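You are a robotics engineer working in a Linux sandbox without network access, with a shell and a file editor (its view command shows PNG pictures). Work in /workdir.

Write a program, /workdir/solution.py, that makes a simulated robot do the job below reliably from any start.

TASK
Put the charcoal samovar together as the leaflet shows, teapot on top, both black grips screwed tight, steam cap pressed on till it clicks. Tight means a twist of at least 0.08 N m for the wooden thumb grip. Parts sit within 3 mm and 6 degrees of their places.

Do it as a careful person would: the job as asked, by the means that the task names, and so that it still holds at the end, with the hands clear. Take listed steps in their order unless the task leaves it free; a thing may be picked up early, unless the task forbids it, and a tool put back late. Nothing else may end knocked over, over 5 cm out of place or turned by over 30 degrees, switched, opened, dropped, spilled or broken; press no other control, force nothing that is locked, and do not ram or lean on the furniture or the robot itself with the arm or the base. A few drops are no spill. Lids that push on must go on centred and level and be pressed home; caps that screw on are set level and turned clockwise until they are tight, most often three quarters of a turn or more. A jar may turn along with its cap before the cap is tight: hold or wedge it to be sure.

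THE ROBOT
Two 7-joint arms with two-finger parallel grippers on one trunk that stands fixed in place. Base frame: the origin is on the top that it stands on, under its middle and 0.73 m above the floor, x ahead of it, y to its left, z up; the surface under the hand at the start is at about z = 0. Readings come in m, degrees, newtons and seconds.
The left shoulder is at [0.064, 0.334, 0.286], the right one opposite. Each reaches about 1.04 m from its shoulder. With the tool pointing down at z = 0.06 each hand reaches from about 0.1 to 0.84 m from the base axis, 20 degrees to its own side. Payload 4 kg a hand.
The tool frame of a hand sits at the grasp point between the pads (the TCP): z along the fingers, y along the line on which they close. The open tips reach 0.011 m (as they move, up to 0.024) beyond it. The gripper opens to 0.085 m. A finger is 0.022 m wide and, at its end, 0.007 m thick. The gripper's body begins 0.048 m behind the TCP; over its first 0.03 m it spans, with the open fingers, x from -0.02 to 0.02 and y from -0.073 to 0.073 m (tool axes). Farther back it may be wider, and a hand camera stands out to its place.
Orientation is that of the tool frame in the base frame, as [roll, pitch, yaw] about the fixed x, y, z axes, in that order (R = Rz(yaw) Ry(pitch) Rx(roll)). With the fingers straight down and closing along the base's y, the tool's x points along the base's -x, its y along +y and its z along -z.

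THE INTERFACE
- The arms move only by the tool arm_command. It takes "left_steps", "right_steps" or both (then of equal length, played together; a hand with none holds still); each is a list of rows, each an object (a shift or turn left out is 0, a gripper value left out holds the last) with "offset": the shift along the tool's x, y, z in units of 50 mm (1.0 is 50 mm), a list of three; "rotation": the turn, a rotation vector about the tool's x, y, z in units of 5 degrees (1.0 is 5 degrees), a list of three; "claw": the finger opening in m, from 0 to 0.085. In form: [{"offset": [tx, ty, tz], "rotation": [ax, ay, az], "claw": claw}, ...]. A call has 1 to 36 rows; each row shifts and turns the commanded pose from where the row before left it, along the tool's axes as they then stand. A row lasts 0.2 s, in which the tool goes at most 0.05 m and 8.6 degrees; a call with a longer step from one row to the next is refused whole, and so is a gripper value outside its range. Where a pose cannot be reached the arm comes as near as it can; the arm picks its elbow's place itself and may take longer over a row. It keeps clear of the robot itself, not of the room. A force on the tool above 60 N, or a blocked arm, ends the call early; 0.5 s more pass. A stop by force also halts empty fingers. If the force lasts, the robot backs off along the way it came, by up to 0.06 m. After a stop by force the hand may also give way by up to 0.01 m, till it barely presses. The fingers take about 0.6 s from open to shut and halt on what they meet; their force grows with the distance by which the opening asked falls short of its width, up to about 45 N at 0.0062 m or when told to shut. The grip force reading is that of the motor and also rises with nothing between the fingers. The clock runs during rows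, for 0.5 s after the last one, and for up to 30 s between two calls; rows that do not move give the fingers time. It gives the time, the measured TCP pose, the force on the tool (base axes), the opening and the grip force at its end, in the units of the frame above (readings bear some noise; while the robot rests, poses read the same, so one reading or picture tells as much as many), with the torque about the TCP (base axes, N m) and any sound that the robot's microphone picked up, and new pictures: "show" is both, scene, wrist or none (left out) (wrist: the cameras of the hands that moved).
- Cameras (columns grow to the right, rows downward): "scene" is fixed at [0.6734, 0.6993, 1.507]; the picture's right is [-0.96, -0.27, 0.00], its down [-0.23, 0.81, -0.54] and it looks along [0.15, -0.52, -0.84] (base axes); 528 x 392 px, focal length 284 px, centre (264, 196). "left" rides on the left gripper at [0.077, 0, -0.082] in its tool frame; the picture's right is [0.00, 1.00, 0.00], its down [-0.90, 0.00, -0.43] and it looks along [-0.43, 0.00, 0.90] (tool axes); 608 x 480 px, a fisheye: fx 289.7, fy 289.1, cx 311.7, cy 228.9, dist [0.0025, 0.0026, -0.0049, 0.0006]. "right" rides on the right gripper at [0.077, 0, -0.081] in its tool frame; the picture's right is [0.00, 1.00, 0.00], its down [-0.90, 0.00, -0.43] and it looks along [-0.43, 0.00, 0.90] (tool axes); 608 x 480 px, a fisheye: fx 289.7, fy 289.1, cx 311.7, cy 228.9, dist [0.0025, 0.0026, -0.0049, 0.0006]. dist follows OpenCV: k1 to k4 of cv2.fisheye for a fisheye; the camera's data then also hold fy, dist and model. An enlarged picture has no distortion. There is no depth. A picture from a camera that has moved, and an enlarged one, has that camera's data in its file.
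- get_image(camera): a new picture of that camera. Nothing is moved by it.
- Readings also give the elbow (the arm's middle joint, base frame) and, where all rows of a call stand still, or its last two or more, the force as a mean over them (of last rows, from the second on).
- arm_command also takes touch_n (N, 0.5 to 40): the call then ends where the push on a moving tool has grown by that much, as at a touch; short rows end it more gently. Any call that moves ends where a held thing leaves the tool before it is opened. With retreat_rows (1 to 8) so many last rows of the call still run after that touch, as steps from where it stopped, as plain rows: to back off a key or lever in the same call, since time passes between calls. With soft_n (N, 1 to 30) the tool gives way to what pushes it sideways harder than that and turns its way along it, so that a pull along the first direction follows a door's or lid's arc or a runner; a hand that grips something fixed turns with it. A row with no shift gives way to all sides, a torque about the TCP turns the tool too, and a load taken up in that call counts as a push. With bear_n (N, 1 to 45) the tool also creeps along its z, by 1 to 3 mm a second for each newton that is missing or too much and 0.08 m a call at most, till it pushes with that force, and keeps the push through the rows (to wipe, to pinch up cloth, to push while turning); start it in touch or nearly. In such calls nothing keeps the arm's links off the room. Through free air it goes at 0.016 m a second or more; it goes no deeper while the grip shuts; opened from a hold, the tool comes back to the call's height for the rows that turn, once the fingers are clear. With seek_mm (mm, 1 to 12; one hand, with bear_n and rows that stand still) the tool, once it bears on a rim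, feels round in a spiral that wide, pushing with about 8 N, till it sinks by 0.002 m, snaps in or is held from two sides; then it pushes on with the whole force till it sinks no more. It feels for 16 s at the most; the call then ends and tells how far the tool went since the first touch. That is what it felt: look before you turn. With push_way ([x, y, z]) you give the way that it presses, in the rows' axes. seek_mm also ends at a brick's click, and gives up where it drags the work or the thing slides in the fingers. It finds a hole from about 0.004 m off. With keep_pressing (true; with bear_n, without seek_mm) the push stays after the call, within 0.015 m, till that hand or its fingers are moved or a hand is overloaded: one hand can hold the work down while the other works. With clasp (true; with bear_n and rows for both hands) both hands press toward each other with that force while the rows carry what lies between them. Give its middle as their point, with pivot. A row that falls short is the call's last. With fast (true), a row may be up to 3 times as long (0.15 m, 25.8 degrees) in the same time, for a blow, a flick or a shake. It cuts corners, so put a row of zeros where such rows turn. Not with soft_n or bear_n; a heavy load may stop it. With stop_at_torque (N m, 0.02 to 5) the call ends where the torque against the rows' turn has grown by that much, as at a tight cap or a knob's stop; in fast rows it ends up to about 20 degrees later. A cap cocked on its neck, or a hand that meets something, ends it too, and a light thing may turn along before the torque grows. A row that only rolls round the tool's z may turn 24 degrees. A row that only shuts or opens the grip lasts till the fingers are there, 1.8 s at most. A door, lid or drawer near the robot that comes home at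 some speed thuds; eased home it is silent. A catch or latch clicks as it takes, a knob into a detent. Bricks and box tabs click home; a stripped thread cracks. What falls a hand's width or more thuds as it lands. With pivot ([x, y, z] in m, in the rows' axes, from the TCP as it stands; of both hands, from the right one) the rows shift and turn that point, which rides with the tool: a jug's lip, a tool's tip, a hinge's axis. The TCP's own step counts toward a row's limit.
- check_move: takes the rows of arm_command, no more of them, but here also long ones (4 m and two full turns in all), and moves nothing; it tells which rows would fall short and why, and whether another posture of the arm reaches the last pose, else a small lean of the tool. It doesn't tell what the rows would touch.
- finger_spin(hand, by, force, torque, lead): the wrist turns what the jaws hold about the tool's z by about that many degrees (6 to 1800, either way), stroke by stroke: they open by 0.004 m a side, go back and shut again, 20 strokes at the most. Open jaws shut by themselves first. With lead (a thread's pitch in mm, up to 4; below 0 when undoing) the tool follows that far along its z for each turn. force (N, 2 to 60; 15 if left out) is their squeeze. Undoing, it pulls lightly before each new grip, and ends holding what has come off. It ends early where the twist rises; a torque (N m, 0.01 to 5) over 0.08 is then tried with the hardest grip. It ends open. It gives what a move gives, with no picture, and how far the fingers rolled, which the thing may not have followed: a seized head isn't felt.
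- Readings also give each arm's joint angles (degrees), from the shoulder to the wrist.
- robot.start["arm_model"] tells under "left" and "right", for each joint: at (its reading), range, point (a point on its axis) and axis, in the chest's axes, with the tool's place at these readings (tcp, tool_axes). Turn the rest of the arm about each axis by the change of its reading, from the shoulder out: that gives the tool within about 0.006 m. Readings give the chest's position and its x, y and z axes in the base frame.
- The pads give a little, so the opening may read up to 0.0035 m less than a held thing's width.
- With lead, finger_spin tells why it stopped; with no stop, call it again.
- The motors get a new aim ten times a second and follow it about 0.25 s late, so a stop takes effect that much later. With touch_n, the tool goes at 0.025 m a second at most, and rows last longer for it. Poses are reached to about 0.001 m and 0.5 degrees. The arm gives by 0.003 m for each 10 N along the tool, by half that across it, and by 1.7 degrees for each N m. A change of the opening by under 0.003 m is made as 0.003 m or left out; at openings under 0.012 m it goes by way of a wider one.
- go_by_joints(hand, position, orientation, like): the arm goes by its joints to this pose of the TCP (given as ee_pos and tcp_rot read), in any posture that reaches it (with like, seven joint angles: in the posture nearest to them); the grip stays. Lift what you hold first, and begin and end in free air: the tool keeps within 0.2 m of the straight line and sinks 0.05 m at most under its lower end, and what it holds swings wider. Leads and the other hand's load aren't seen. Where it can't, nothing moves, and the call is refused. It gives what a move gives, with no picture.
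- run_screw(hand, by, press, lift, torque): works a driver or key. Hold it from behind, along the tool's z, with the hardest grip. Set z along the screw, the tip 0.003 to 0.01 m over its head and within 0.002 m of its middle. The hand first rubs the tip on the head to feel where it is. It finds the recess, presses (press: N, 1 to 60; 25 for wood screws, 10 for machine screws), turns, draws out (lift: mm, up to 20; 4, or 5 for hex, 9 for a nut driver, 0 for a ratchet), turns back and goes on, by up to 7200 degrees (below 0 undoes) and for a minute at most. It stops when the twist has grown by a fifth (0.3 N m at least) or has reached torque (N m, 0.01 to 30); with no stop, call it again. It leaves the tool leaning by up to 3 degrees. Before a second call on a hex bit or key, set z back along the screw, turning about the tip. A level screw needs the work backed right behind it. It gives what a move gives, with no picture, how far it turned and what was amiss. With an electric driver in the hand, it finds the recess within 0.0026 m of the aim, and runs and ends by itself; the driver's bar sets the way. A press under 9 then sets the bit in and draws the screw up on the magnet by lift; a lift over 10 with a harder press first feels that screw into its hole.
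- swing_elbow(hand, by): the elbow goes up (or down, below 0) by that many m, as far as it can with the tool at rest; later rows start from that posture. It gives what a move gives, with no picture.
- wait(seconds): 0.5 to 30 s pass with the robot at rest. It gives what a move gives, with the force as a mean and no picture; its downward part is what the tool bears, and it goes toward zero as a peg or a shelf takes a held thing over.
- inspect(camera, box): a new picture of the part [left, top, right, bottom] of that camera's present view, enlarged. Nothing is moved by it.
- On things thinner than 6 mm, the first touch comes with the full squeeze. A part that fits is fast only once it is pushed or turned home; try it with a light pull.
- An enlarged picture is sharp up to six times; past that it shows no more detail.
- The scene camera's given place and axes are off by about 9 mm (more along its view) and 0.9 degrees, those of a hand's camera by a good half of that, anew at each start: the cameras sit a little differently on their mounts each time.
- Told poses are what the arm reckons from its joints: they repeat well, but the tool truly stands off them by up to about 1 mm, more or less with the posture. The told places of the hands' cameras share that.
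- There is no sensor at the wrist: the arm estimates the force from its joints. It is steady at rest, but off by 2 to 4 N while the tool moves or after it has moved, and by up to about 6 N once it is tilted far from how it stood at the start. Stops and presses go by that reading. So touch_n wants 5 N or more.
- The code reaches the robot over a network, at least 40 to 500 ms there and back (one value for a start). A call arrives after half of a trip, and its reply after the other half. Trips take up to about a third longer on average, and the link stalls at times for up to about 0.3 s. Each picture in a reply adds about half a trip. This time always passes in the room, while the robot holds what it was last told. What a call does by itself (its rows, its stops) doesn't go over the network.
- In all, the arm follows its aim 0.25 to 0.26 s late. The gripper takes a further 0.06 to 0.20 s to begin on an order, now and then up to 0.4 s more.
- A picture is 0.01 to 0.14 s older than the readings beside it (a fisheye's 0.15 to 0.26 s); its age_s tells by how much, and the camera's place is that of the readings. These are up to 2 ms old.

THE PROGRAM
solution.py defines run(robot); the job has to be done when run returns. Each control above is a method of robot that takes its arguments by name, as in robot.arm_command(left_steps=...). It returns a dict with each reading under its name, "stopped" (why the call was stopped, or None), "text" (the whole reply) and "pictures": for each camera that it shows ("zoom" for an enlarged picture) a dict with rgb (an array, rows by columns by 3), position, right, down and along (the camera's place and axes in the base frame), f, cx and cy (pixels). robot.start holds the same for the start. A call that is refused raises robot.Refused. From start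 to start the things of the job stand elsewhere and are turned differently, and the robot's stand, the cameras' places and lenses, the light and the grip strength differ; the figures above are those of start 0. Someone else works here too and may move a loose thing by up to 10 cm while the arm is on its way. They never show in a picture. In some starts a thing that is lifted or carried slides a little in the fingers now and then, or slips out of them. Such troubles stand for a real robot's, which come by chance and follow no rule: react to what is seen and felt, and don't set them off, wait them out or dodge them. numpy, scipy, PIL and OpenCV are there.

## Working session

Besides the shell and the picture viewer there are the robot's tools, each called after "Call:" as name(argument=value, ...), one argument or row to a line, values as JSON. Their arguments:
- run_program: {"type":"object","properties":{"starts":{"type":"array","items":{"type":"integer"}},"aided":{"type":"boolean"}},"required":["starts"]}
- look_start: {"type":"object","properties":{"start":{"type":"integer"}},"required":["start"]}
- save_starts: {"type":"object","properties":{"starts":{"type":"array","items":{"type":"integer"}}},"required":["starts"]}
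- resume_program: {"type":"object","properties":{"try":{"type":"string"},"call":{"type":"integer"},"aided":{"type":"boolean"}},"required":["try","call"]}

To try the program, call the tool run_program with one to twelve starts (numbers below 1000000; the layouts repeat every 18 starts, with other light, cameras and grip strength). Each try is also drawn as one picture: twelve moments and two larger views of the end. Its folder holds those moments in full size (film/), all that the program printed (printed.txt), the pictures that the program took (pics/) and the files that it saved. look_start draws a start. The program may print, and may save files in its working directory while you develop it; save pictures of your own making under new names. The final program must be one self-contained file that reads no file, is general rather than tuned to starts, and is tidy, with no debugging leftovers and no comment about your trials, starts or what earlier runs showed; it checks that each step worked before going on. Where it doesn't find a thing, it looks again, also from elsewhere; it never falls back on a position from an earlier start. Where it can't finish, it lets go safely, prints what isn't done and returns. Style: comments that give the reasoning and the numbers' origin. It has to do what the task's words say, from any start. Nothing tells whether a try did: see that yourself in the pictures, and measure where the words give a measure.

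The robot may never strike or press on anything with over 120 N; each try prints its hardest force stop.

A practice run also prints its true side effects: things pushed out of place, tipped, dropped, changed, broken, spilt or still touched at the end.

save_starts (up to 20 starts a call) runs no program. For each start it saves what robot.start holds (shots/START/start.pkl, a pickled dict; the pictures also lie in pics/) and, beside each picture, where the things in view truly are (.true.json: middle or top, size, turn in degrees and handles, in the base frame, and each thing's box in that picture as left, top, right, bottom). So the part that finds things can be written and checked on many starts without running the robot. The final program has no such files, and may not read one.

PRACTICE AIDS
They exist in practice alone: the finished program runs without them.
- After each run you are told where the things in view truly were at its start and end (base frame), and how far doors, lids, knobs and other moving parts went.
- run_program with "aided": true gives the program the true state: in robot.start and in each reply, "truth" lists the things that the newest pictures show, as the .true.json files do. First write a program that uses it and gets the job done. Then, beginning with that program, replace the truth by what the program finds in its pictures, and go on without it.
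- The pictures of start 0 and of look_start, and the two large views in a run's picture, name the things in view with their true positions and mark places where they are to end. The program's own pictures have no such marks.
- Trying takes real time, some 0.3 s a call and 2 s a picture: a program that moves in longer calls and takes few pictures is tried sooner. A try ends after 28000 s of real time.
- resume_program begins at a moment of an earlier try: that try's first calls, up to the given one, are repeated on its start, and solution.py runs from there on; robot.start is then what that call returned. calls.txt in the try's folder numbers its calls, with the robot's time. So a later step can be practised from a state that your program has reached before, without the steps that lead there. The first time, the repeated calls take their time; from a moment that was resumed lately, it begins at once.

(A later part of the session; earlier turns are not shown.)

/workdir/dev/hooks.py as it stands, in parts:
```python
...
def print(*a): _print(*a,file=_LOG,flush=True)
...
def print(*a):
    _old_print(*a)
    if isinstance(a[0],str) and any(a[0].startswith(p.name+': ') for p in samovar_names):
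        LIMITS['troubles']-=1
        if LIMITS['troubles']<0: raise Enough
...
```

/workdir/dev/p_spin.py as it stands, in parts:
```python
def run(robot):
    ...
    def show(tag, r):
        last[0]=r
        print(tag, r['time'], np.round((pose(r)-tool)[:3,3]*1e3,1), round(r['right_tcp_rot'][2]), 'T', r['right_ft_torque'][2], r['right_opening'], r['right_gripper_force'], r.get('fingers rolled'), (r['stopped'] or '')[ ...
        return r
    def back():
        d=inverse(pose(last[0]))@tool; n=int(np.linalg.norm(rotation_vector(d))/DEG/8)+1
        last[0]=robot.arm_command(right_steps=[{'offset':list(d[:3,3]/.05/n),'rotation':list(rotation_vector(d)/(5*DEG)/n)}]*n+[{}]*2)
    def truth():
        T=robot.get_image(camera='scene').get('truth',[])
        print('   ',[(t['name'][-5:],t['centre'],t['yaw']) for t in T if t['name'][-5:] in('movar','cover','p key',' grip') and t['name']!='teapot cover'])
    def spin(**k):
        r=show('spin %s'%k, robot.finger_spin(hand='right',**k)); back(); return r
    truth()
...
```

```bash
cd /workdir && python - <<'E'
s=open('dev/p_spin.py').read()
s=s[:s.index("    truth()\n    for k")]
s=s.replace("print('   ',[(t['name'][-5:],t['centre'],t['yaw']) for t in T if t['name'][-5:] in('movar','cover','p key',' grip') and t['name']!='teapot cover'])",
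"c=[t for t in T if t['name']=='ring cover'][0]; g=[t for t in T if 'grip' in t['name'] and t['centre'][0]>.48][0]; b=T[0]; print('    rel',g['yaw']-c['yaw'],'cover',c['yaw'],b['centre'],b['yaw'])")
s=s.replace("r=show('spin %s'%k,","r=show('spin %s'%k['torque'],")
s+='''    truth()
    for k in range(16):
        robot.arm_command(right_steps=[{'claw':.020}])
        robot.arm_command(right_steps=[{'rotation':[0,0,-3.5-.05*k]}]*4+[{}])
        last[0]=robot.arm_command(right_steps=[{'claw':.031}])
        back()
        spin(by=90,force=20,torque=0.13,lead=.7)
        truth()
'''
open('dev/p_spin2.py','w').write(s)
E
cat dev/src/10_math.py dev/p_spin2.py > solution.py
```

```text
(no output)
```

Call:
resume_program(
  try="035_start9",
  call=273,
  aided=true,
)

```text
start 9: the program ran to its end; ended at 954 s after 113 calls; force stops 0; side effects: none; picture: runs/039_start9/film.png
truly, at the start (base frame, m): charcoal samovar middle [0.447, -0.095, 0.112], turned -53.0 degrees; tap key middle [0.772, -0.311, 0.042], turned 44.0 degrees; ring cover middle [0.579, -0.285, 0.025], turned 118.0 degrees; chimney damper middle [0.725, -0.132, 0.025], turned -107.0 degrees; teapot crown middle [0.482, 0.186, 0.03], turned -140.0 degrees; brewing teapot middle [0.194, 0.135, 0.045], turned -166.0 degrees; leaf infuser middle [0.298, -0.01, 0.031], turned 63.0 degrees; teapot cover middle [0.228, 0.304, 0.027], turned 139.0 degrees; wooden thumb grip middle [0.849, -0.246, 0.025], turned 0.0 degrees; wooden thumb grip middle [0.71, -0.379, 0.025], turned -103.0 degrees; steam cap middle [0.632, -0.021, 0.021], turned -56.0 degrees; samovar board middle [0.469, -0.053, 0.018], turned 136.0 degrees; samovar leaflet middle [0.429, -0.472, 0.133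], turned 135.0 degrees
truly, at the end (base frame, m): charcoal samovar middle [0.447, -0.095, 0.112], turned -53.0 degrees; tap key middle [0.393, -0.137, 0.12], turned 128.0 degrees; ring cover middle [0.471, -0.077, 0.184], turned -57.0 degrees; chimney damper middle [0.725, -0.132, 0.025], turned -107.0 degrees; teapot crown middle [0.483, 0.187, 0.03], turned -140.0 degrees; brewing teapot middle [0.194, 0.135, 0.045], turned -166.0 degrees; leaf infuser middle [0.298, -0.01, 0.031], turned 63.0 degrees; teapot cover middle [0.228, 0.304, 0.027], turned 139.0 degrees; wooden thumb grip middle [0.5, -0.123, 0.196], turned -12.0 degrees; wooden thumb grip middle [0.441, -0.031, 0.196], turned -100.0 degrees; steam cap middle [0.632, -0.021, 0.021], turned -56.0 degrees; samovar board middle [0.469, -0.053, 0.018], turned 136.0 degrees; samovar leaflet middle [0.429, -0.472, 0.133], turned 135.0 degrees
    rel 47.0 cover -50.0 [0.447, -0.095, 0.112] -53.0
spin 0.13 589.6 [-0.6  0.7 -1. ] 115 T -0.08 0.0344 0.1 42.0 the twist at the wrist rose to
    rel 47.0 cover -52.0 [0.447, -0.095, 0.112] -53.0
spin 0.13 612.5 [-1.5 -0.4 -0.1] 112 T -0.05 0.0344 0.0 42.0 the twist at the wrist rose to
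    rel 46.0 cover -53.0 [0.447, -0.095, 0.112] -53.0
spin 0.13 636.1 [-0.9  0.7 -1. ] 112 T -0.14 0.0344 0.0 42.0 the twist at the wrist rose to
    rel 46.0 cover -52.0 [0.447, -0.095, 0.112] -53.0
spin 0.13 659.2 [-0.4 -0.7 -0.5] 112 T -0.08 0.0344 0.0 42.0 the twist at the wrist rose to
    rel 46.0 cover -52.0 [0.447, -0.095, 0.112] -53.0
spin 0.13 682.8 [ 0.5  0.7 -0.6] 113 T -0.11 0.0348 0.1 42.0 the twist at the wrist rose to
    rel 47.0 cover -50.0 [0.447, -0.095, 0.112] -53.0
spin 0.13 706.2 [0.1 0.6 0.1] 106 T -0.08 0.0337 0.1 42.0 the twist at the wrist rose to
    rel 45.0 cover -51.0 [0.447, -0.095, 0.112] -53.0
spin 0.13 729.9 [ 0.7 -0.3  0.2] 107 T 0.01 0.0337 0.1 42.0 the twist at the wrist rose to
    rel 46.0 cover -52.0 [0.447, -0.095, 0.112] -53.0
spin 0.13 753.9 [-1.  -0.8  0.1] 105 T -0.2 0.0348 0.0 47.0 the twist at the wrist rose to
    rel 45.0 cover -51.0 [0.447, -0.095, 0.112] -53.0
spin 0.13 777.5 [-0.3  0.3 -0.4] 106 T 0.03 0.0348 0.1 41.0 the twist at the wrist rose to
    rel 47.0 cover -52.0 [0.447, -0.095, 0.112] -53.0
spin 0.13 796.0 [-2.6 -0.4  0.9] 37 T -0.03 0.0344 0.0 90.0 
    rel 45.0 cover -59.0 [0.447, -0.095, 0.112] -53.0
spin 0.13 821.7 [-0.2 -0.1  0.3] 106 T -0.07 0.0348 0.0 42.0 the twist at the wrist rose to
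    rel 48.0 cover -51.0 [0.447, -0.095, 0.112] -53.0
spin 0.13 845.9 [-1.3  0.2 -0.1] 38 T 0.09 0.0344 0.1 63.0 the twist at the wrist rose to
    rel 45.0 cover -57.0 [0.447, -0.095, 0.112] -53.0
spin 0.13 871.5 [-0.6  0.4  0.6] 39 T -0.08 0.0344 0.1 63.0 the twist at the wrist rose to
    rel 45.0 cover -56.0 [0.447, -0.095, 0.112] -53.0
spin 0.13 897.5 [-0.6  0.5  0.7] 42 T -0.03 0.0344 0.0 63.0 the twist at the wrist rose to
    rel 45.0 cover -56.0 [0.447, -0.095, 0.112] -53.0
spin 0.13 923.7 [-1.4  0.1 -0.6] 41 T 0.1 0.0344 0.1 63.0 the twist at the wrist rose to
    rel 45.0 cover -56.0 [0.447, -0.095, 0.112] -53.0
spin 0.13 950.6 [-2.4 -0.3 -0.4] 38 T -0.05 0.0344 0.1 63.0 the twist at the wrist rose to
    rel 45.0 cover -57.0 [0.447, -0.095, 0.112] -53.0
```

```bash
cd /workdir && cat runs/039_start9/printed.txt | cut -c1-200
```

```text
    rel 47.0 cover -50.0 [0.447, -0.095, 0.112] -53.0
spin 0.13 589.6 [-0.6  0.7 -1. ] 115 T -0.08 0.0344 0.1 42.0 the twist at the wrist rose to
    rel 47.0 cover -52.0 [0.447, -0.095, 0.112] -53.0
spin 0.13 612.5 [-1.5 -0.4 -0.1] 112 T -0.05 0.0344 0.0 42.0 the twist at the wrist rose to
    rel 46.0 cover -53.0 [0.447, -0.095, 0.112] -53.0
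spin 0.13 636.1 [-0.9  0.7 -1. ] 112 T -0.14 0.0344 0.0 42.0 the twist at the wrist rose to
    rel 46.0 cover -52.0 [0.447, -0.095, 0.112] -53.0
spin 0.13 659.2 [-0.4 -0.7 -0.5] 112 T -0.08 0.0344 0.0 42.0 the twist at the wrist rose to
    rel 46.0 cover -52.0 [0.447, -0.095, 0.112] -53.0
spin 0.13 682.8 [ 0.5  0.7 -0.6] 113 T -0.11 0.0348 0.1 42.0 the twist at the wrist rose to
    rel 47.0 cover -50.0 [0.447, -0.095, 0.112] -53.0
spin 0.13 706.2 [0.1 0.6 0.1] 106 T -0.08 0.0337 0.1 42.0 the twist at the wrist rose to
    rel 45.0 cover -51.0 [0.447, -0.095, 0.112] -53.0
spin 0.13 729.9 [ 0.7 -0.3  0.2] 107 T 0.01 0.0337 0.1 42.0 the twist at the wrist rose to
    rel 46.0 cover -52.0 [0.447, -0.095, 0.112] -53.0
spin 0.13 753.9 [-1.  -0.8  0.1] 105 T -0.2 0.0348 0.0 47.0 the twist at the wrist rose to
    rel 45.0 cover -51.0 [0.447, -0.095, 0.112] -53.0
spin 0.13 777.5 [-0.3  0.3 -0.4] 106 T 0.03 0.0348 0.1 41.0 the twist at the wrist rose to
    rel 47.0 cover -52.0 [0.447, -0.095, 0.112] -53.0
spin 0.13 796.0 [-2.6 -0.4  0.9] 37 T -0.03 0.0344 0.0 90.0 
    rel 45.0 cover -59.0 [0.447, -0.095, 0.112] -53.0
spin 0.13 821.7 [-0.2 -0.1  0.3] 106 T -0.07 0.0348 0.0 42.0 the twist at the wrist rose to
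    rel 48.0 cover -51.0 [0.447, -0.095, 0.112] -53.0
spin 0.13 845.9 [-1.3  0.2 -0.1] 38 T 0.09 0.0344 0.1 63.0 the twist at the wrist rose to
    rel 45.0 cover -57.0 [0.447, -0.095, 0.112] -53.0
spin 0.13 871.5 [-0.6  0.4  0.6] 39 T -0.08 0.0344 0.1 63.0 the twist at the wrist rose to
    rel 45.0 cover -56.0 [0.447, -0.095, 0.112] -53.0
spin 0.13 897.5 [-0.6  0.5  0.7] 42 T -0.03 0.0344 0.0 63.0 the twist at the wrist rose to
    rel 45.0 cover -56.0 [0.447, -0.095, 0.112] -53.0
spin 0.13 923.7 [-1.4  0.1 -0.6] 41 T 0.1 0.0344 0.1 63.0 the twist at the wrist rose to
    rel 45.0 cover -56.0 [0.447, -0.095, 0.112] -53.0
spin 0.13 950.6 [-2.4 -0.3 -0.4] 38 T -0.05 0.0344 0.1 63.0 the twist at the wrist rose to
    rel 45.0 cover -57.0 [0.447, -0.095, 0.112] -53.0
```

```bash
cd /workdir && grep -n -B6 -A10 "left the tool\|not seen in the fingers" runs/03[1-5]_*/log.txt runs/02[3-9]_*/log.txt | cut -c1-210 | head -90; grep -h MISFIT runs/03[1-5]_*/log.txt | awk '{n=NF; k=$(n-8); a[k]=a[k]" "$(n-6)"/"$(n-4)"/"$(n-2)} END{for(k in a) print k,a[k]}'
```

```text
runs/031_start3/log.txt-212-t1132 call 566 ADVANCE leaf infuser
runs/031_start3/log.txt-213-t1132 call 566 ADVANCE teapot cover
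runs/031_start3/log.txt-214-t1132 cpu 159 PLAN teapot cover left cost 1.39 w 14 lean 0 tip [-0. -0. 18.] seat
runs/031_start3/log.txt-215-  167_examine_teapot_cover anew 0.86 1289 d [0.3 0.1 0. ] [-0.  0.  0.] TRUE [ 0.  0. -0.] tilt 0/0
runs/031_start3/log.txt-216-  sink False [ 0.7  0.  -0. ] F [-1.9, 0.0, -0.7] op 28.4
runs/031_start3/log.txt-217-  168_held_teapot_cover sh 0.82 len 1242 d [-0.   0.3 -0.5] [-0.6  0.  -0. ] TRUE [-0.  0. -0.] tilt 0/0
runs/031_start3/log.txt:218:    t 1155.4 left STOP stopped in row 16 (left hand): the held thing left the tool; the commanded pose is now the ['heard: thud'] F [1.6, 2.7, -0.3] op 0.0
runs/031_start3/log.txt:219:teapot cover: the left arm was stopped (stopped in row 16 (left hand): the held thing left the tool; the commanded pose is now the measured one)
runs/031_start3/log.txt-220-  169_samovar_body sh 0.70 len 1665 d [ 0.1 -0.1  0. ] [ 0.  0. -0.] TRUE [-0.7 -1.1] -0
runs/031_start3/log.txt-221-t1166 call 583 ADVANCE teapot cover
runs/031_start3/log.txt-222-  t1169 171_spot FOUND apot cover 0.86 935 TRUE [-0. -0. -0.] tilt 0/0
runs/031_start3/log.txt-223-t1169 cpu 167 PLAN teapot cover left cost 1.58 w 14 lean 0 tip [ 0.  0. 18.] seat
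runs/031_start3/log.txt-224-  172_examine_teapot_cover anew 0.95 1494 d [ 0.8 -0.2  0. ] [ 0. -0.  0.] TRUE [ 0. -0. -0.] tilt 0/0
runs/031_start3/log.txt-225-  sink True [-0.2 -0.9 25.8] F [-1.5, 0.7, 0.9] op 27.5
runs/031_start3/log.txt-226-teapot cover: the fingers met something on the way down
runs/031_start3/log.txt-227-  173_samovar_body sh 0.76 len 1805 d [-0.6  0.2  0. ] [0. 0. 0.] TRUE [-0.4 -1.6] -0
runs/031_start3/log.txt-228-t1194 call 598 ADVANCE teapot cover
runs/031_start3/log.txt-229-t1194 cpu 171 PLAN teapot cover right cost 1.65 w 14 lean 0 tip [-0.  0. 18.] seat
--
runs/031_start8/log.txt-28-  t208 046_spot FOUND af infuser 0.76 708 TRUE [ 0. -0. -0.] tilt 0/0
runs/031_start8/log.txt-29-t208 call 116 ADVANCE tap key
runs/031_start8/log.txt-30-t208 cpu 63 PLAN tap key right cost 4.41 w 18 lean 18 tip [ 1.  2. 16.] REST
runs/031_start8/log.txt-31-  047_examine_tap_key anew 0.77 1129 d [ 0.1 -0.   0.2] [ 0.   0.1 -0.2] TRUE [-1. -0. -0.] tilt 100/101 dyaw 0
runs/031_start8/log.txt-32-  sink False [ 1.2 -0.2 -0.2] F [-0.3, -0.7, 0.5] op 32.3
runs/031_start8/log.txt-33-  048_held_tap_key sh 0.66 len 793 d [0.1 1.4 0.3] [-0.8  0.   0.8] TRUE [-1. -1. -1.] tilt 100/100 dyaw 0
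runs/031_start8/log.txt:34:    t 234.0 right STOP stopped in row 6 (right hand): the held thing left the tool; the commanded pose is now the [] F [1.7, -0.6, 0.5] op 0.0
runs/031_start8/log.txt:35:tap key: the right arm was stopped (stopped in row 6 (right hand): the held thing left the tool; the commanded pose is now the measured one)
runs/031_start8/log.txt-36-  049_samovar_body sh 0.85 len 2542 d [-0.3  0.3 -0. ] [0. 0. 0.] TRUE [-0.6 -1.7] 0
runs/031_start8/log.txt-37-t244 call 135 ADVANCE tap key
runs/031_start8/log.txt-38-  t247 051_spot FOUND tap key 0.76 607 TRUE [-1. -0. -0.] tilt 100/101 dyaw -0
runs/031_start8/log.txt-39-t247 cpu 72 PLAN tap key right cost 4.31 w 18 lean 17 tip [ 1.  2. 16.] REST
runs/031_start8/log.txt-40-  052_examine_tap_key anew 0.77 1136 d [ 0.   0.1 -0.1] [-0.6  0.1 -1.3] TRUE [-1. -0. -0.] tilt 101/101 dyaw 0
runs/031_start8/log.txt-41-  sink False [ 0.1 -0.1 -0.4] F [2.3, -0.5, 0.7] op 32.8
runs/031_start8/log.txt-42-  053_held_tap_key sh 0.70 len 842 d [-0.1  0.5  0.3] [-0.1  0.1 -0.2] TRUE [-1. -0. -1.] tilt 101/101 dyaw 0
runs/031_start8/log.txt-43-  054_held_tap_key sh 0.66 len 805 d [-0.2 -0.   0.2] [-0.1 -0.1 -0. ] TRUE [-0.  0. -0.] tilt 100/100 dyaw -0
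runs/031_start8/log.txt-44-  sink False [ 0.8  0.1 -0.1] F [1.2, 0.0, -0.4] op 17.6
runs/031_start8/log.txt-45-  055_examine_tap_key anew 0.72 1020 d [-1.8  0.5 -0.4] [ -0.5   2.1 -14.7] TRUE [-1. -0. -0.] tilt 101/101 dyaw -0
--
runs/031_start8/log.txt-53-  059_examine_tap_key anew 0.70 763 d [ -1.1  11.9 -21.1] [-100.1    2.8   -2.2] TRUE [-1.  0. -0.] tilt 100/101 dyaw -0
runs/031_start8/log.txt-54-t319 call 171 ADVANCE tap key
runs/031_start8/log.txt-55-t319 cpu 84 PLAN tap key right cost 4.42 w 18 lean 18 tip [ 1.  2. 16.] REST
runs/031_start8/log.txt-56-  060_examine_tap_key anew 0.96 128 d [-0.1  0.  -0.7] [ 0.9 -0.4 -1.2] TRUE [-0. -0. -0.] tilt 99/101 dyaw 1
runs/031_start8/log.txt-57-  sink False [-0.7 -0.6 -0.5] F [0.8, 1.2, 0.7] op 31.9
runs/031_start8/log.txt-58-  061_held_tap_key sh 0.00 len 0 d [ 0. -0.  0.] [-0.  0. -0.] TRUE [-1.  1.  1.] tilt 99/103 dyaw 0
runs/031_start8/log.txt:59:tap key: it is not seen in the fingers
runs/031_start8/log.txt:60:    t 340.1 right STOP stopped in row 4 (right hand): the held thing left the tool; the commanded pose is now the [] F [2.7, -0.3, -0.1] op 0.0
runs/031_start8/log.txt:61:tap key: the right arm was stopped (stopped in row 4 (right hand): the held thing left the tool; the commanded pose is now the measured one)
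runs/031_start8/log.txt-62-  062_samovar_body sh 0.83 len 2388 d [ 0.5 -0.4  0. ] [ 0.  0. -0.] TRUE [-0.6 -1.1] 0
runs/031_start8/log.txt-63-t351 call 189 ADVANCE tap key
runs/031_start8/log.txt-64-  t362 064_spot FOUND tap key 0.73 585 TRUE [-1. -1. -0.] tilt 100/101 dyaw 0
runs/031_start8/log.txt-65-t362 cpu 89 PLAN tap key right cost 5.09 w 35 lean 1 tip [ 0.  3. 39.] REST
runs/031_start8/log.txt-66-  065_examine_tap_key anew 0.74 992 d [ 0.2 -0.1  0.4] [0.1 0.  0.8] TRUE [-1. -0. -0.] tilt 100/101 dyaw -0
runs/031_start8/log.txt-67-  sink False [ 0.6  0.9 -0.3] F [-0.1, 0.0, -1.1] op 49.3
runs/031_start8/log.txt-68-  066_held_tap_key sh 0.75 len 1120 d [-1.   1.4  0.5] [-0.3 -0.3  0.7] TRUE [-0. -0. -1.] tilt 100/100 dyaw 0
runs/031_start8/log.txt-69-  067_held_tap_key sh 0.82 len 1273 d [ 0. -0.  0.] [-0.1  0.1  0.1] TRUE [-0.  0. -0.] tilt 100/100 dyaw 0
runs/031_start8/log.txt-70-  sink False [ 0.6 -0.5  0.8] F [1.5, 0.1, -0.8] op 34.1
runs/031_start8/log.txt-71-  068_examine_tap_key anew 0.76 1049 d [-0.8  0.6  1.4] [-0.2  0.4  0.7] TRUE [-0.  0. -0.] tilt 100/101 dyaw 0
--
runs/034_start2/log.txt-93-  074_examine_steam_cap anew 0.73 369 d [ 0.2 -2.9 -3.2] [-11.5  -7.6   1.2] TRUE [-1. -0.  0.] tilt 91/90
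runs/034_start2/log.txt-94-t603 call 292 ADVANCE steam cap
runs/034_start2/log.txt-95-t603 cpu 76 PLAN steam cap right cost 3.71 w 16 lean 41 tip [-1.  1.  4.] REST
runs/034_start2/log.txt-96-  075_examine_steam_cap anew 0.80 663 d [ 0.1 -0.2 -0.6] [-1.5 -1.   0. ] TRUE [-1. -1. -0.] tilt 89/90
runs/034_start2/log.txt-97-  sink False [-0.6 -0.9  0. ] F [-2.1, -0.3, 2.4] op 29.7
runs/034_start2/log.txt-98-  076_held_steam_cap sh 0.83 len 715 d [ 0.7 -0.1 -0.4] [-0.  -0.4 -0.1] TRUE [-1. -0. -0.] tilt 90/90
runs/034_start2/log.txt:99:    t 621.3 right STOP stopped in row 14 (right hand): the held thing left the tool; the commanded pose is now th [] F [0.1, 1.5, 0.5] op 0.0
runs/034_start2/log.txt:100:steam cap: the right arm was stopped (stopped in row 14 (right hand): the held thing left the tool; the commanded pose is now the measured one)
runs/034_start2/log.txt-101-  077_samovar_body sh 0.82 len 1451 d [0.3 0.2 0. ] [ 0.  0. -0.] TRUE [ 0.  -1.7] 0
runs/034_start2/log.txt-102-t632 call 309 ADVANCE steam cap
runs/034_start2/log.txt-103-  t636 079_spot FOUND steam cap 0.62 158 TRUE [-1. -1.  0.] tilt 89/90
runs/034_start2/log.txt-104-t636 cpu 79 PLAN steam cap right cost 4.15 w 16 lean 40 tip [1. 1. 5.] REST
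runs/034_start2/log.txt-105-  080_examine_steam_cap anew 0.74 394 d [ 0.  -0.1 -0.8] [ 1.2 -0.6 -0. ] TRUE [-0. -0.  0.] tilt 91/90
runs/034_start2/log.txt-106-  sink False [-0.4  0.4 -0.9] F [0.7, 0.8, 0.9] op 30.3
runs/034_start2/log.txt-107-  081_held_steam_cap sh 0.88 len 411 d [-2.1 -0.5  2.9] [-0.  -1.   0.1] TRUE [-0. -1. -3.] tilt 90/90
runs/034_start2/log.txt-108-  LOAD MOVED [-3.  -2.3 -0.1] [-0.7  0.6 -0.1]  TRUE [-0. -1. -3.] tilt 90/90
runs/034_start2/log.txt-109-  082_held_steam_cap sh 0.74 len 421 d [ 0.  -0.1 -0. ] [ 0.  -0.4 -0.1] TRUE [-3. -2. -1.] tilt 14/15
runs/034_start2/log.txt-110-  sink False [ 0.5 -0.2 -0.7] F [-3.2, -1.0, 1.5] op 15.9
--
runs/023_start2/log.txt-63-    t 404.1 right STOP the twist at the wrist rose to the torque asked for ['fingers rolled: 2.0'] F [-1.0, -0.1, 1.5] op 0.0348
runs/023_start2/log.txt-64-t410 call 197 ADVANCE right thumb grip
runs/023_start2/log.txt-65-t410 cpu 69 PLAN right thumb grip right cost 1.59 w 23 lean 0 tip [-0. -0. 11.] seat
runs/023_start2/log.txt-66-  058_examine_right_thumb_grip anew 0.72 812 d [-0.2  0.2  0. ] [0. 0. 0.] TRUE [-1. -0. -0.] tilt 0/0
runs/023_start2/log.txt-67-  sink False [ 0.2 -0.2 -0.1] F [-1.2, 1.4, 1.9] op 37.2
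runs/023_start2/log.txt-68-  059_held_right_thumb_grip sh 0.59 len 858 d [0.3 0.4 0.4] [0.1 0.2 0. ] TRUE [-0. -0. -1.] tilt 0/0
runs/023_start2/log.txt:69:    t 427.6 right STOP stopped in row 10 (right hand): the held thing left the tool; the commanded pose is now th ['heard: thud'] F [0.3, -0.5, -0.2] op 0.0
runs/023_start2/log.txt:70:right thumb grip: the right arm was stopped (stopped in row 10 (right hand): the held thing left the tool; the commanded pose is now the measured one)
runs/023_start2/log.txt-71-  060_samovar_body sh 0.49 len 1191 d [ 0.8  0.  -0. ] [ 0.   0.  -0.7] TRUE [-0.4 -2.2] -0
runs/023_start2/log.txt-72-t438 call 214 ADVANCE right thumb grip
runs/023_start2/log.txt-73-  t441 062_spot FOUND thumb grip 0.82 347 TRUE [-0. -0. -0.] tilt 0/0
runs/023_start2/log.txt-74-t441 cpu 74 PLAN right thumb grip right cost 1.66 w 23 lean 10 tip [-0.  1. 12.] seat
runs/023_start2/log.txt-75-  063_examine_right_thumb_grip anew 0.65 671 d [ 0.2 -0.3 -0. ] [0. 0. 0.] TRUE [-0. -0. -0.] tilt 0/0
crown  0.6/0.1/0.4 0.7/0.2/0.1 0.5/0.2/0.3 0.7/-0.0/0.1 0.2/0.2/0.1 0.5/0.1/0.2
cap  0.5/1.2/0.2 0.4/1.2/0.9 0.5/1.0/0.7 0.5/1.8/0.1 0.5/1.2/0.1 0.5/1.4/0.5
key  0.9/0.5/0.4 0.4/0.2/0.4 0.4/0.1/0.2 1.1/-0.2/0.3 0.2/0.3/0.2 0.8/1.2/0.2 0.9/-0.3/0.5
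infuser  0.1/0.4/0.2 0.4/0.1/0.1 0.5/-0.3/0.1 0.6/0.4/0.1 0.6/-0.4/0.2 0.8/0.5/0.1
damper  0.7/0.0/0.3 0.7/-0.0/0.1 0.7/0.2/0.2 0.3/0.4/0.2 0.3/0.2/0.1 0.7/0.3/0.1
teapot  0.5/0.4/0.6 0.0/0.4/0.5 5.2/3.0/12.6 6.5/3.3/11.3 1.9/-0.0/0.9 1.5/-0.1/0.5 1.3/0.5/0.9 1.2/0.5/0.5
cover  0.5/-0.2/0.2 0.5/-0.0/0.0 0.3/-0.4/0.3 1.0/0.4/0.1 0.2/-0.4/0.3 0.8/0.1/0.0 0.1/0.1/0.3 0.7/-0.0/0.1 0.2/-0.3/0.2 0.7/0.1/0.7 0.8/0.1/0.1 0.6/-0.3/0.3 0.8/0.6/0.1
grip  0.3/2.4/1.1 1.0/2.2/0.7 0.1/3.2/0.5 0.1/1.4/0.4 1.1/2.2/0.3 0.5/2.3/0.3 0.3/2.5/0.4 0.4/2.2/0.7 0.6/4.2/1.1 0.3/3.6/2.5 1.1/1.4/0.3 0.4/2.5/0.3 0.5/2.4/1.1
```

```bash
cd /workdir && cat dev/tt.py; python dev/tt.py 031_start3 "teapot cover" "charcoal samovar" | tail -20; python dev/tt.py 023_start2 "wooden thumb grip" "charcoal samovar" | tail -20;  python dev/tt.py 034_start2 "steam cap" | tail -20; sed -n 572,580p runs/031_start3/calls.txt
```

```text
import pickle,glob,sys
last={}
for f in sorted(glob.glob('runs/%s*/[0-9]*.pkl'%sys.argv[1]),key=lambda f:int(f.split('/')[-1].split('_')[0])):
    T=pickle.load(open(f,'rb')).get('truth') or ()
    for t in T:
        n=t['name']
        if not any(k in n for k in sys.argv[2:]): continue
        s=(t['centre'],t['yaw'],t['tilt'])
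        if last.get(n)!=s: print(f.split('/')[-1][:28],n,s)
        last[n]=s
004_samovar_body.pkl charcoal samovar ([0.429, -0.048, 0.112], 137.0, 0)
004_samovar_body.pkl teapot cover ([0.519, 0.13, 0.027], -144.0, 0)
168_held_teapot_cover.pkl teapot cover ([0.519, 0.13, 0.087], -144.0, 0)
169_samovar_body.pkl teapot cover ([0.464, -0.209, 0.027], -135.0, 0)
177_held_teapot_cover.pkl teapot cover ([0.465, -0.209, 0.087], -135.0, 0)
178_samovar_body.pkl teapot cover ([0.347, -0.01, 0.362], -138.0, 0)
181_held_teapot_cover.pkl teapot cover ([0.408, -0.071, 0.332], -138.0, 0)
182_teapot_cover.pkl teapot cover ([0.407, -0.071, 0.311], -137.0, 0)
056_left_thumb_grip.pkl wooden thumb grip ([0.747, -0.202, 0.025], 49.0, 0)
056_left_thumb_grip.pkl wooden thumb grip ([0.543, -0.001, 0.198], -77.0, 0)
057_left_thumb_grip.pkl wooden thumb grip ([0.747, -0.202, 0.025], 49.0, 0)
057_left_thumb_grip.pkl wooden thumb grip ([0.543, -0.001, 0.198], -77.0, 0)
058_examine_right_thumb_grip wooden thumb grip ([0.747, -0.202, 0.025], 49.0, 0)
058_examine_right_thumb_grip wooden thumb grip ([0.543, -0.003, 0.196], -79.0, 0)
059_held_right_thumb_grip.pk wooden thumb grip ([0.746, -0.202, 0.085], 49.0, 0)
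059_held_right_thumb_grip.pk wooden thumb grip ([0.543, -0.003, 0.196], -79.0, 0)
060_samovar_body.pkl wooden thumb grip ([0.508, -0.153, 0.025], 41.0, 0)
060_samovar_body.pkl wooden thumb grip ([0.543, -0.003, 0.196], -79.0, 0)
062_spot.pkl wooden thumb grip ([0.508, -0.153, 0.025], 41.0, 0)
062_spot.pkl wooden thumb grip ([0.543, -0.003, 0.196], -79.0, 0)
063_examine_right_thumb_grip wooden thumb grip ([0.508, -0.153, 0.025], 41.0, 0)
064_held_right_thumb_grip.pk wooden thumb grip ([0.508, -0.154, 0.084], 42.0, 0)
066_samovar_body.pkl wooden thumb grip ([0.384, -0.1, 0.22], 131.0, 0)
069_held_right_thumb_grip.pk wooden thumb grip ([0.462, -0.078, 0.218], 130.0, 0)
070_right_thumb_grip.pkl wooden thumb grip ([0.463, -0.079, 0.198], 130.0, 0)
072_examine_steam_cap.pkl wooden thumb grip ([0.464, -0.079, 0.196], 132.0, 0)
111_spot.pkl wooden thumb grip ([0.541, 0.0, 0.196], -76.0, 0)
112_examine_steam_cap.pkl wooden thumb grip ([0.464, -0.079, 0.196], 132.0, 0)
003_samovar_body.pkl steam cap ([0.621, -0.471, 0.009], -144.0, 180)
072_held_steam_cap.pkl steam cap ([0.62, -0.472, 0.069], -144.0, 180)
073_held_steam_cap.pkl steam cap ([0.618, -0.356, 0.071], 179.0, 105)
074_examine_steam_cap.pkl steam cap ([0.618, -0.361, 0.02], 149.0, 90)
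076_held_steam_cap.pkl steam cap ([0.618, -0.361, 0.08], 149.0, 90)
077_samovar_body.pkl steam cap ([0.617, -0.389, 0.02], -54.0, 90)
081_held_steam_cap.pkl steam cap ([0.616, -0.388, 0.08], -54.0, 90)
082_held_steam_cap.pkl steam cap ([0.55, -0.285, 0.07], -97.0, 15)
083_examine_steam_cap.pkl steam cap ([0.552, -0.283, 0.021], -96.0, 0)
085_held_steam_cap.pkl steam cap ([0.552, -0.283, 0.08], -96.0, 0)
087_samovar_body.pkl steam cap ([0.424, -0.042, 0.216], -97.0, 1)
090_held_steam_cap.pkl steam cap ([0.466, 0.0, 0.215], -101.0, 1)
091_steam_cap.pkl steam cap ([0.466, 0.0, 0.193], -102.0, 0)
093_samovar_body.pkl steam cap ([0.466, 0.001, 0.192], -102.0, 0)
096_samovar_body.pkl steam cap ([0.464, 0.0, 0.192], -100.0, 0)
572 1146.0 s arm_command
573 1148.3 s arm_command
574 1148.5 s inspect
575 1151.8 s check_move
576 1155.4 s arm_command
577 1157.3 s arm_command
578 1158.5 s arm_command
579 1160.9 s arm_command
580 1162.4 s arm_command
```

```bash
cd /workdir && cat dev/ed.py dev/t27.py dev/st.py; grep -n "MISFIT brewing" runs/03[1-5]_*/log.txt | cut -c1-120; grep -n "\.done\|\.mounted\|strokes\|cap_clicked" dev/src/*.py | cut -c1-150
```

```text
def sub(p,*pairs):
    p=p if '/' in p else 'dev/src/'+p; s=open(p).read()
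    for a,b in pairs:
        if isinstance(a,tuple):
            i=s.index(a[0]); j=s.index(a[1],i) if a[1] else len(s); s=s[:i]+b+s[j:]
        else:
            assert s.count(a)==1,(p,a,s.count(a)); s=s.replace(a,b)
    open(p,'w').write(s)
# Monte Carlo of the planner chain for parts that lie anyhow
exec(open('dev/dv.py').read())
class R: pass
def rests(p):
    c=p.shape.cloud-p.shape.middle
    if p.name=='tap key': return [turn(X*a*DEG) for a in (100.5,-100.5)]
    a=np.arange(10,181); h=np.array([-carry(turn(Y*t*DEG),c)[:,2].min() for t in a]); h=np.r_[h,h[-2]]
    return [turn(Y*a[i]*DEG) for i in range(1,len(a)) if h[i]<h[i-1] and h[i]<=h[i+1] and h[i]<=h[max(0,i-8):i+9].min()]
rng=np.random.default_rng(int(sys.argv[1])); names=sys.argv[3:]
for it in range(int(sys.argv[2])):
    n=int(rng.choice([0,1,2,3,4,5,6,7,8,9,10,11,12,13,15,16,17]))
    r=R(); r.start=pickle.load(open('shots/%d/start.pkl'%n,'rb'))
    S=Job(r); seed(S,truth(n))
    for a in S.arms: a.pose=a.home
    if S.leaflet.pose is None: S.leaflet.pose=dict(pickle.load(open(sorted(glob.glob('runs/01[67]_start%d/*spot.pkl'%n))[0],'rb'))['things'])['leaflet']
    odd=pickle.load(open('viz/odd.pkl','rb')).get(n,{})
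    S.peg.pose=odd['peg'][0] if 'peg' in odd else standing((*S.key.pose[:2,3],BOARD_TOP)) if S.key.pose is not None else None
    for p in S.parts:
        if p.pose is not None and not p.large and (not names or any(k in p.name for k in names)) and p.name[:5]!='right':
            R_=rests(p); w=R_[rng.integers(len(R_))]
            while 1:
                pos=carry(S.board.pose,np.r_[rng.uniform(-1,1,2)*(BOARD_HALF-.03),0]); P=standing(pos,rng.uniform(0,7))@w@shift(-p.shape.middle)
                P=raised(P,-S.height(carry(P,p.shape.cloud)))
                if S.gap(carry(P,p.shape.cloud),S.things(p))>4*MM and apart(pos,S.body.pose[:3,3])>.075 and .15<pos[0]<.72: break
            p.pose=P; s='%2d %-14s tilt %3.0f at %s d%.0f:'%(n,p.name[-14:],angle_between(P[:3,2],Z)/DEG,np.round(pos[:2],2),apart(pos,S.body.pose[:3,3])*1e3); t0=time.time()
            for k in range(7):
                try: pl=S.plan(p)
                except Trouble as e: s+=' NO GRASP'; break
                a=pl.arm; T=p.pose@pl.grasp
                a.pose=raised(T,HOVER); a.load=p; a.opening=pl.width
                a.held=shift(rng.normal(0,.6*MM,3)*(1,.3,1))@inverse(pl.grasp)
                try: G=S.tool_for(a,pl.target)
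                except Trouble: s+=' (held?)'; a.held=inverse(pl.grasp); G=S.tool_for(a,pl.target)
                s+=' %s%.0f>%.0f w%.0f c%.1f'%(a.side[0],lean_of(T)/DEG,lean_of(G)/DEG,pl.width*1e3,pl.cost)
                a.load=None; a.pose=a.home
                if pl.target.is_seat: s+=' SEAT'; break
                P=G@a.held; tl=angle_between(P[:3,2],Z)
                if p.name=='teapot cover' and tl<85*DEG: tl=0
                if p.name!='tap key' and tl>20*DEG:
                    t=min((angle_between(w[:3,2],Z) for w in R_),key=lambda t:abs(t-tl)); m=carry(P,p.shape.middle)
                    if t<179*DEG: P=shift(m)@turn(unit(np.cross(Z,P[:3,2]))*(t-tl))@shift(-m)@P
                elif tl<=20*DEG: P=upright(P,0)
                p.pose=raised(P,-S.height(carry(P,p.shape.cloud))); s+='[%.0f]'%(angle_between(p.pose[:3,2],Z)/DEG)
            else: s+=' LOOP'
            print(s,'%.0fs'%(time.time()-t0),flush=True)
        p.pose=p.seats()[0]; p.mounted=True
exec(open('/workdir/dev/dv.py').read())
class R: pass
def load_state(f):
    st=pickle.load(open(f,'rb')); r=R()
    r.start={**st['start'],'pictures':{k:{**v,'rgb':np.zeros(v['rgb'],np.uint8)} for k,v in st['lens'].items()}}
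    J=Job(r)
    for a,x in zip(J.arms,st['fix']): a.fix=x; a.pose=a.home
    for t in (J.body,*J.parts,J.board,J.peg,J.leaflet): t.__dict__.update(st['things'][t.name])
    return J
runs/031_start3/log.txt:199:  MISFIT brewing teapot aside 0.5 up 0.4 ang 0.6 due 0.1
runs/034_start2/log.txt:167:  MISFIT brewing teapot aside 0.0 up 0.4 ang 0.5 due 0.6
runs/034_start8/log.txt:165:  MISFIT brewing teapot aside 5.2 up 3.0 ang 12.6 due 4.8
runs/034_start8/log.txt:179:  MISFIT brewing teapot aside 6.5 up 3.3 ang 11.3 due 6.1
runs/034_start8/log.txt:195:  MISFIT brewing teapot aside 1.9 up -0.0 ang 0.9 due 2.0
runs/035_start13/log.txt:159:  MISFIT brewing teapot aside 1.5 up -0.1 ang 0.5 due 1.0
runs/035_start5/log.txt:137:  MISFIT brewing teapot aside 1.3 up 0.5 ang 0.9 due 1.4
runs/035_start9/log.txt:144:  MISFIT brewing teapot aside 1.2 up 0.5 ang 0.5 due 0.4
dev/src/30_parts.py:37:        self.mounted = self.done = False  # it is on its seat; it is also fastened there, if it has to be
dev/src/30_parts.py:41:        self.last_seen, self.pose, self.mounted, self.done = self.middle, None, False, False
dev/src/60_scene.py:29:            if part.mounted and part.host is thing:
dev/src/60_scene.py:38:            if part.mounted and part.host in carried:
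dev/src/90_job.py:12:        self.strokes = dict.fromkeys(self.grips, 0)  # how many each grip has been given since it was set on its stud
dev/src/90_job.py:13:        self.cap_clicked = False
dev/src/90_job.py:24:        part.mounted, radius = False, part.shape.radius + 15 * MM
dev/src/90_job.py:44:        part.pose, part.mounted = upright(match.pose, part.due()[2, 3]), True
dev/src/90_job.py:62:            self.cap_clicked = arm.clicked
dev/src/90_job.py:64:        self.strokes[part], part.placings, part.pose = 0, part.placings + 1, raised(part.pose, -part.drop)
dev/src/90_job.py:102:        while self.strokes[grip] < 6:
dev/src/90_job.py:107:            self.strokes[grip] += 1
dev/src/90_job.py:139:        self.cap_clicked = arm.clicked
dev/src/90_job.py:142:        if not self.cap_clicked:
dev/src/90_job.py:143:            cap.mounted = False
dev/src/90_job.py:171:        if not part.mounted:
dev/src/90_job.py:177:            if not self.cap_clicked:
dev/src/90_job.py:185:        part.done = True
dev/src/90_job.py:213:            self.persist(part.name, lambda: self.advance(part), lambda: part.done)
dev/src/90_job.py:228:    missing = [part.name for part in job.parts if not part.done]
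```

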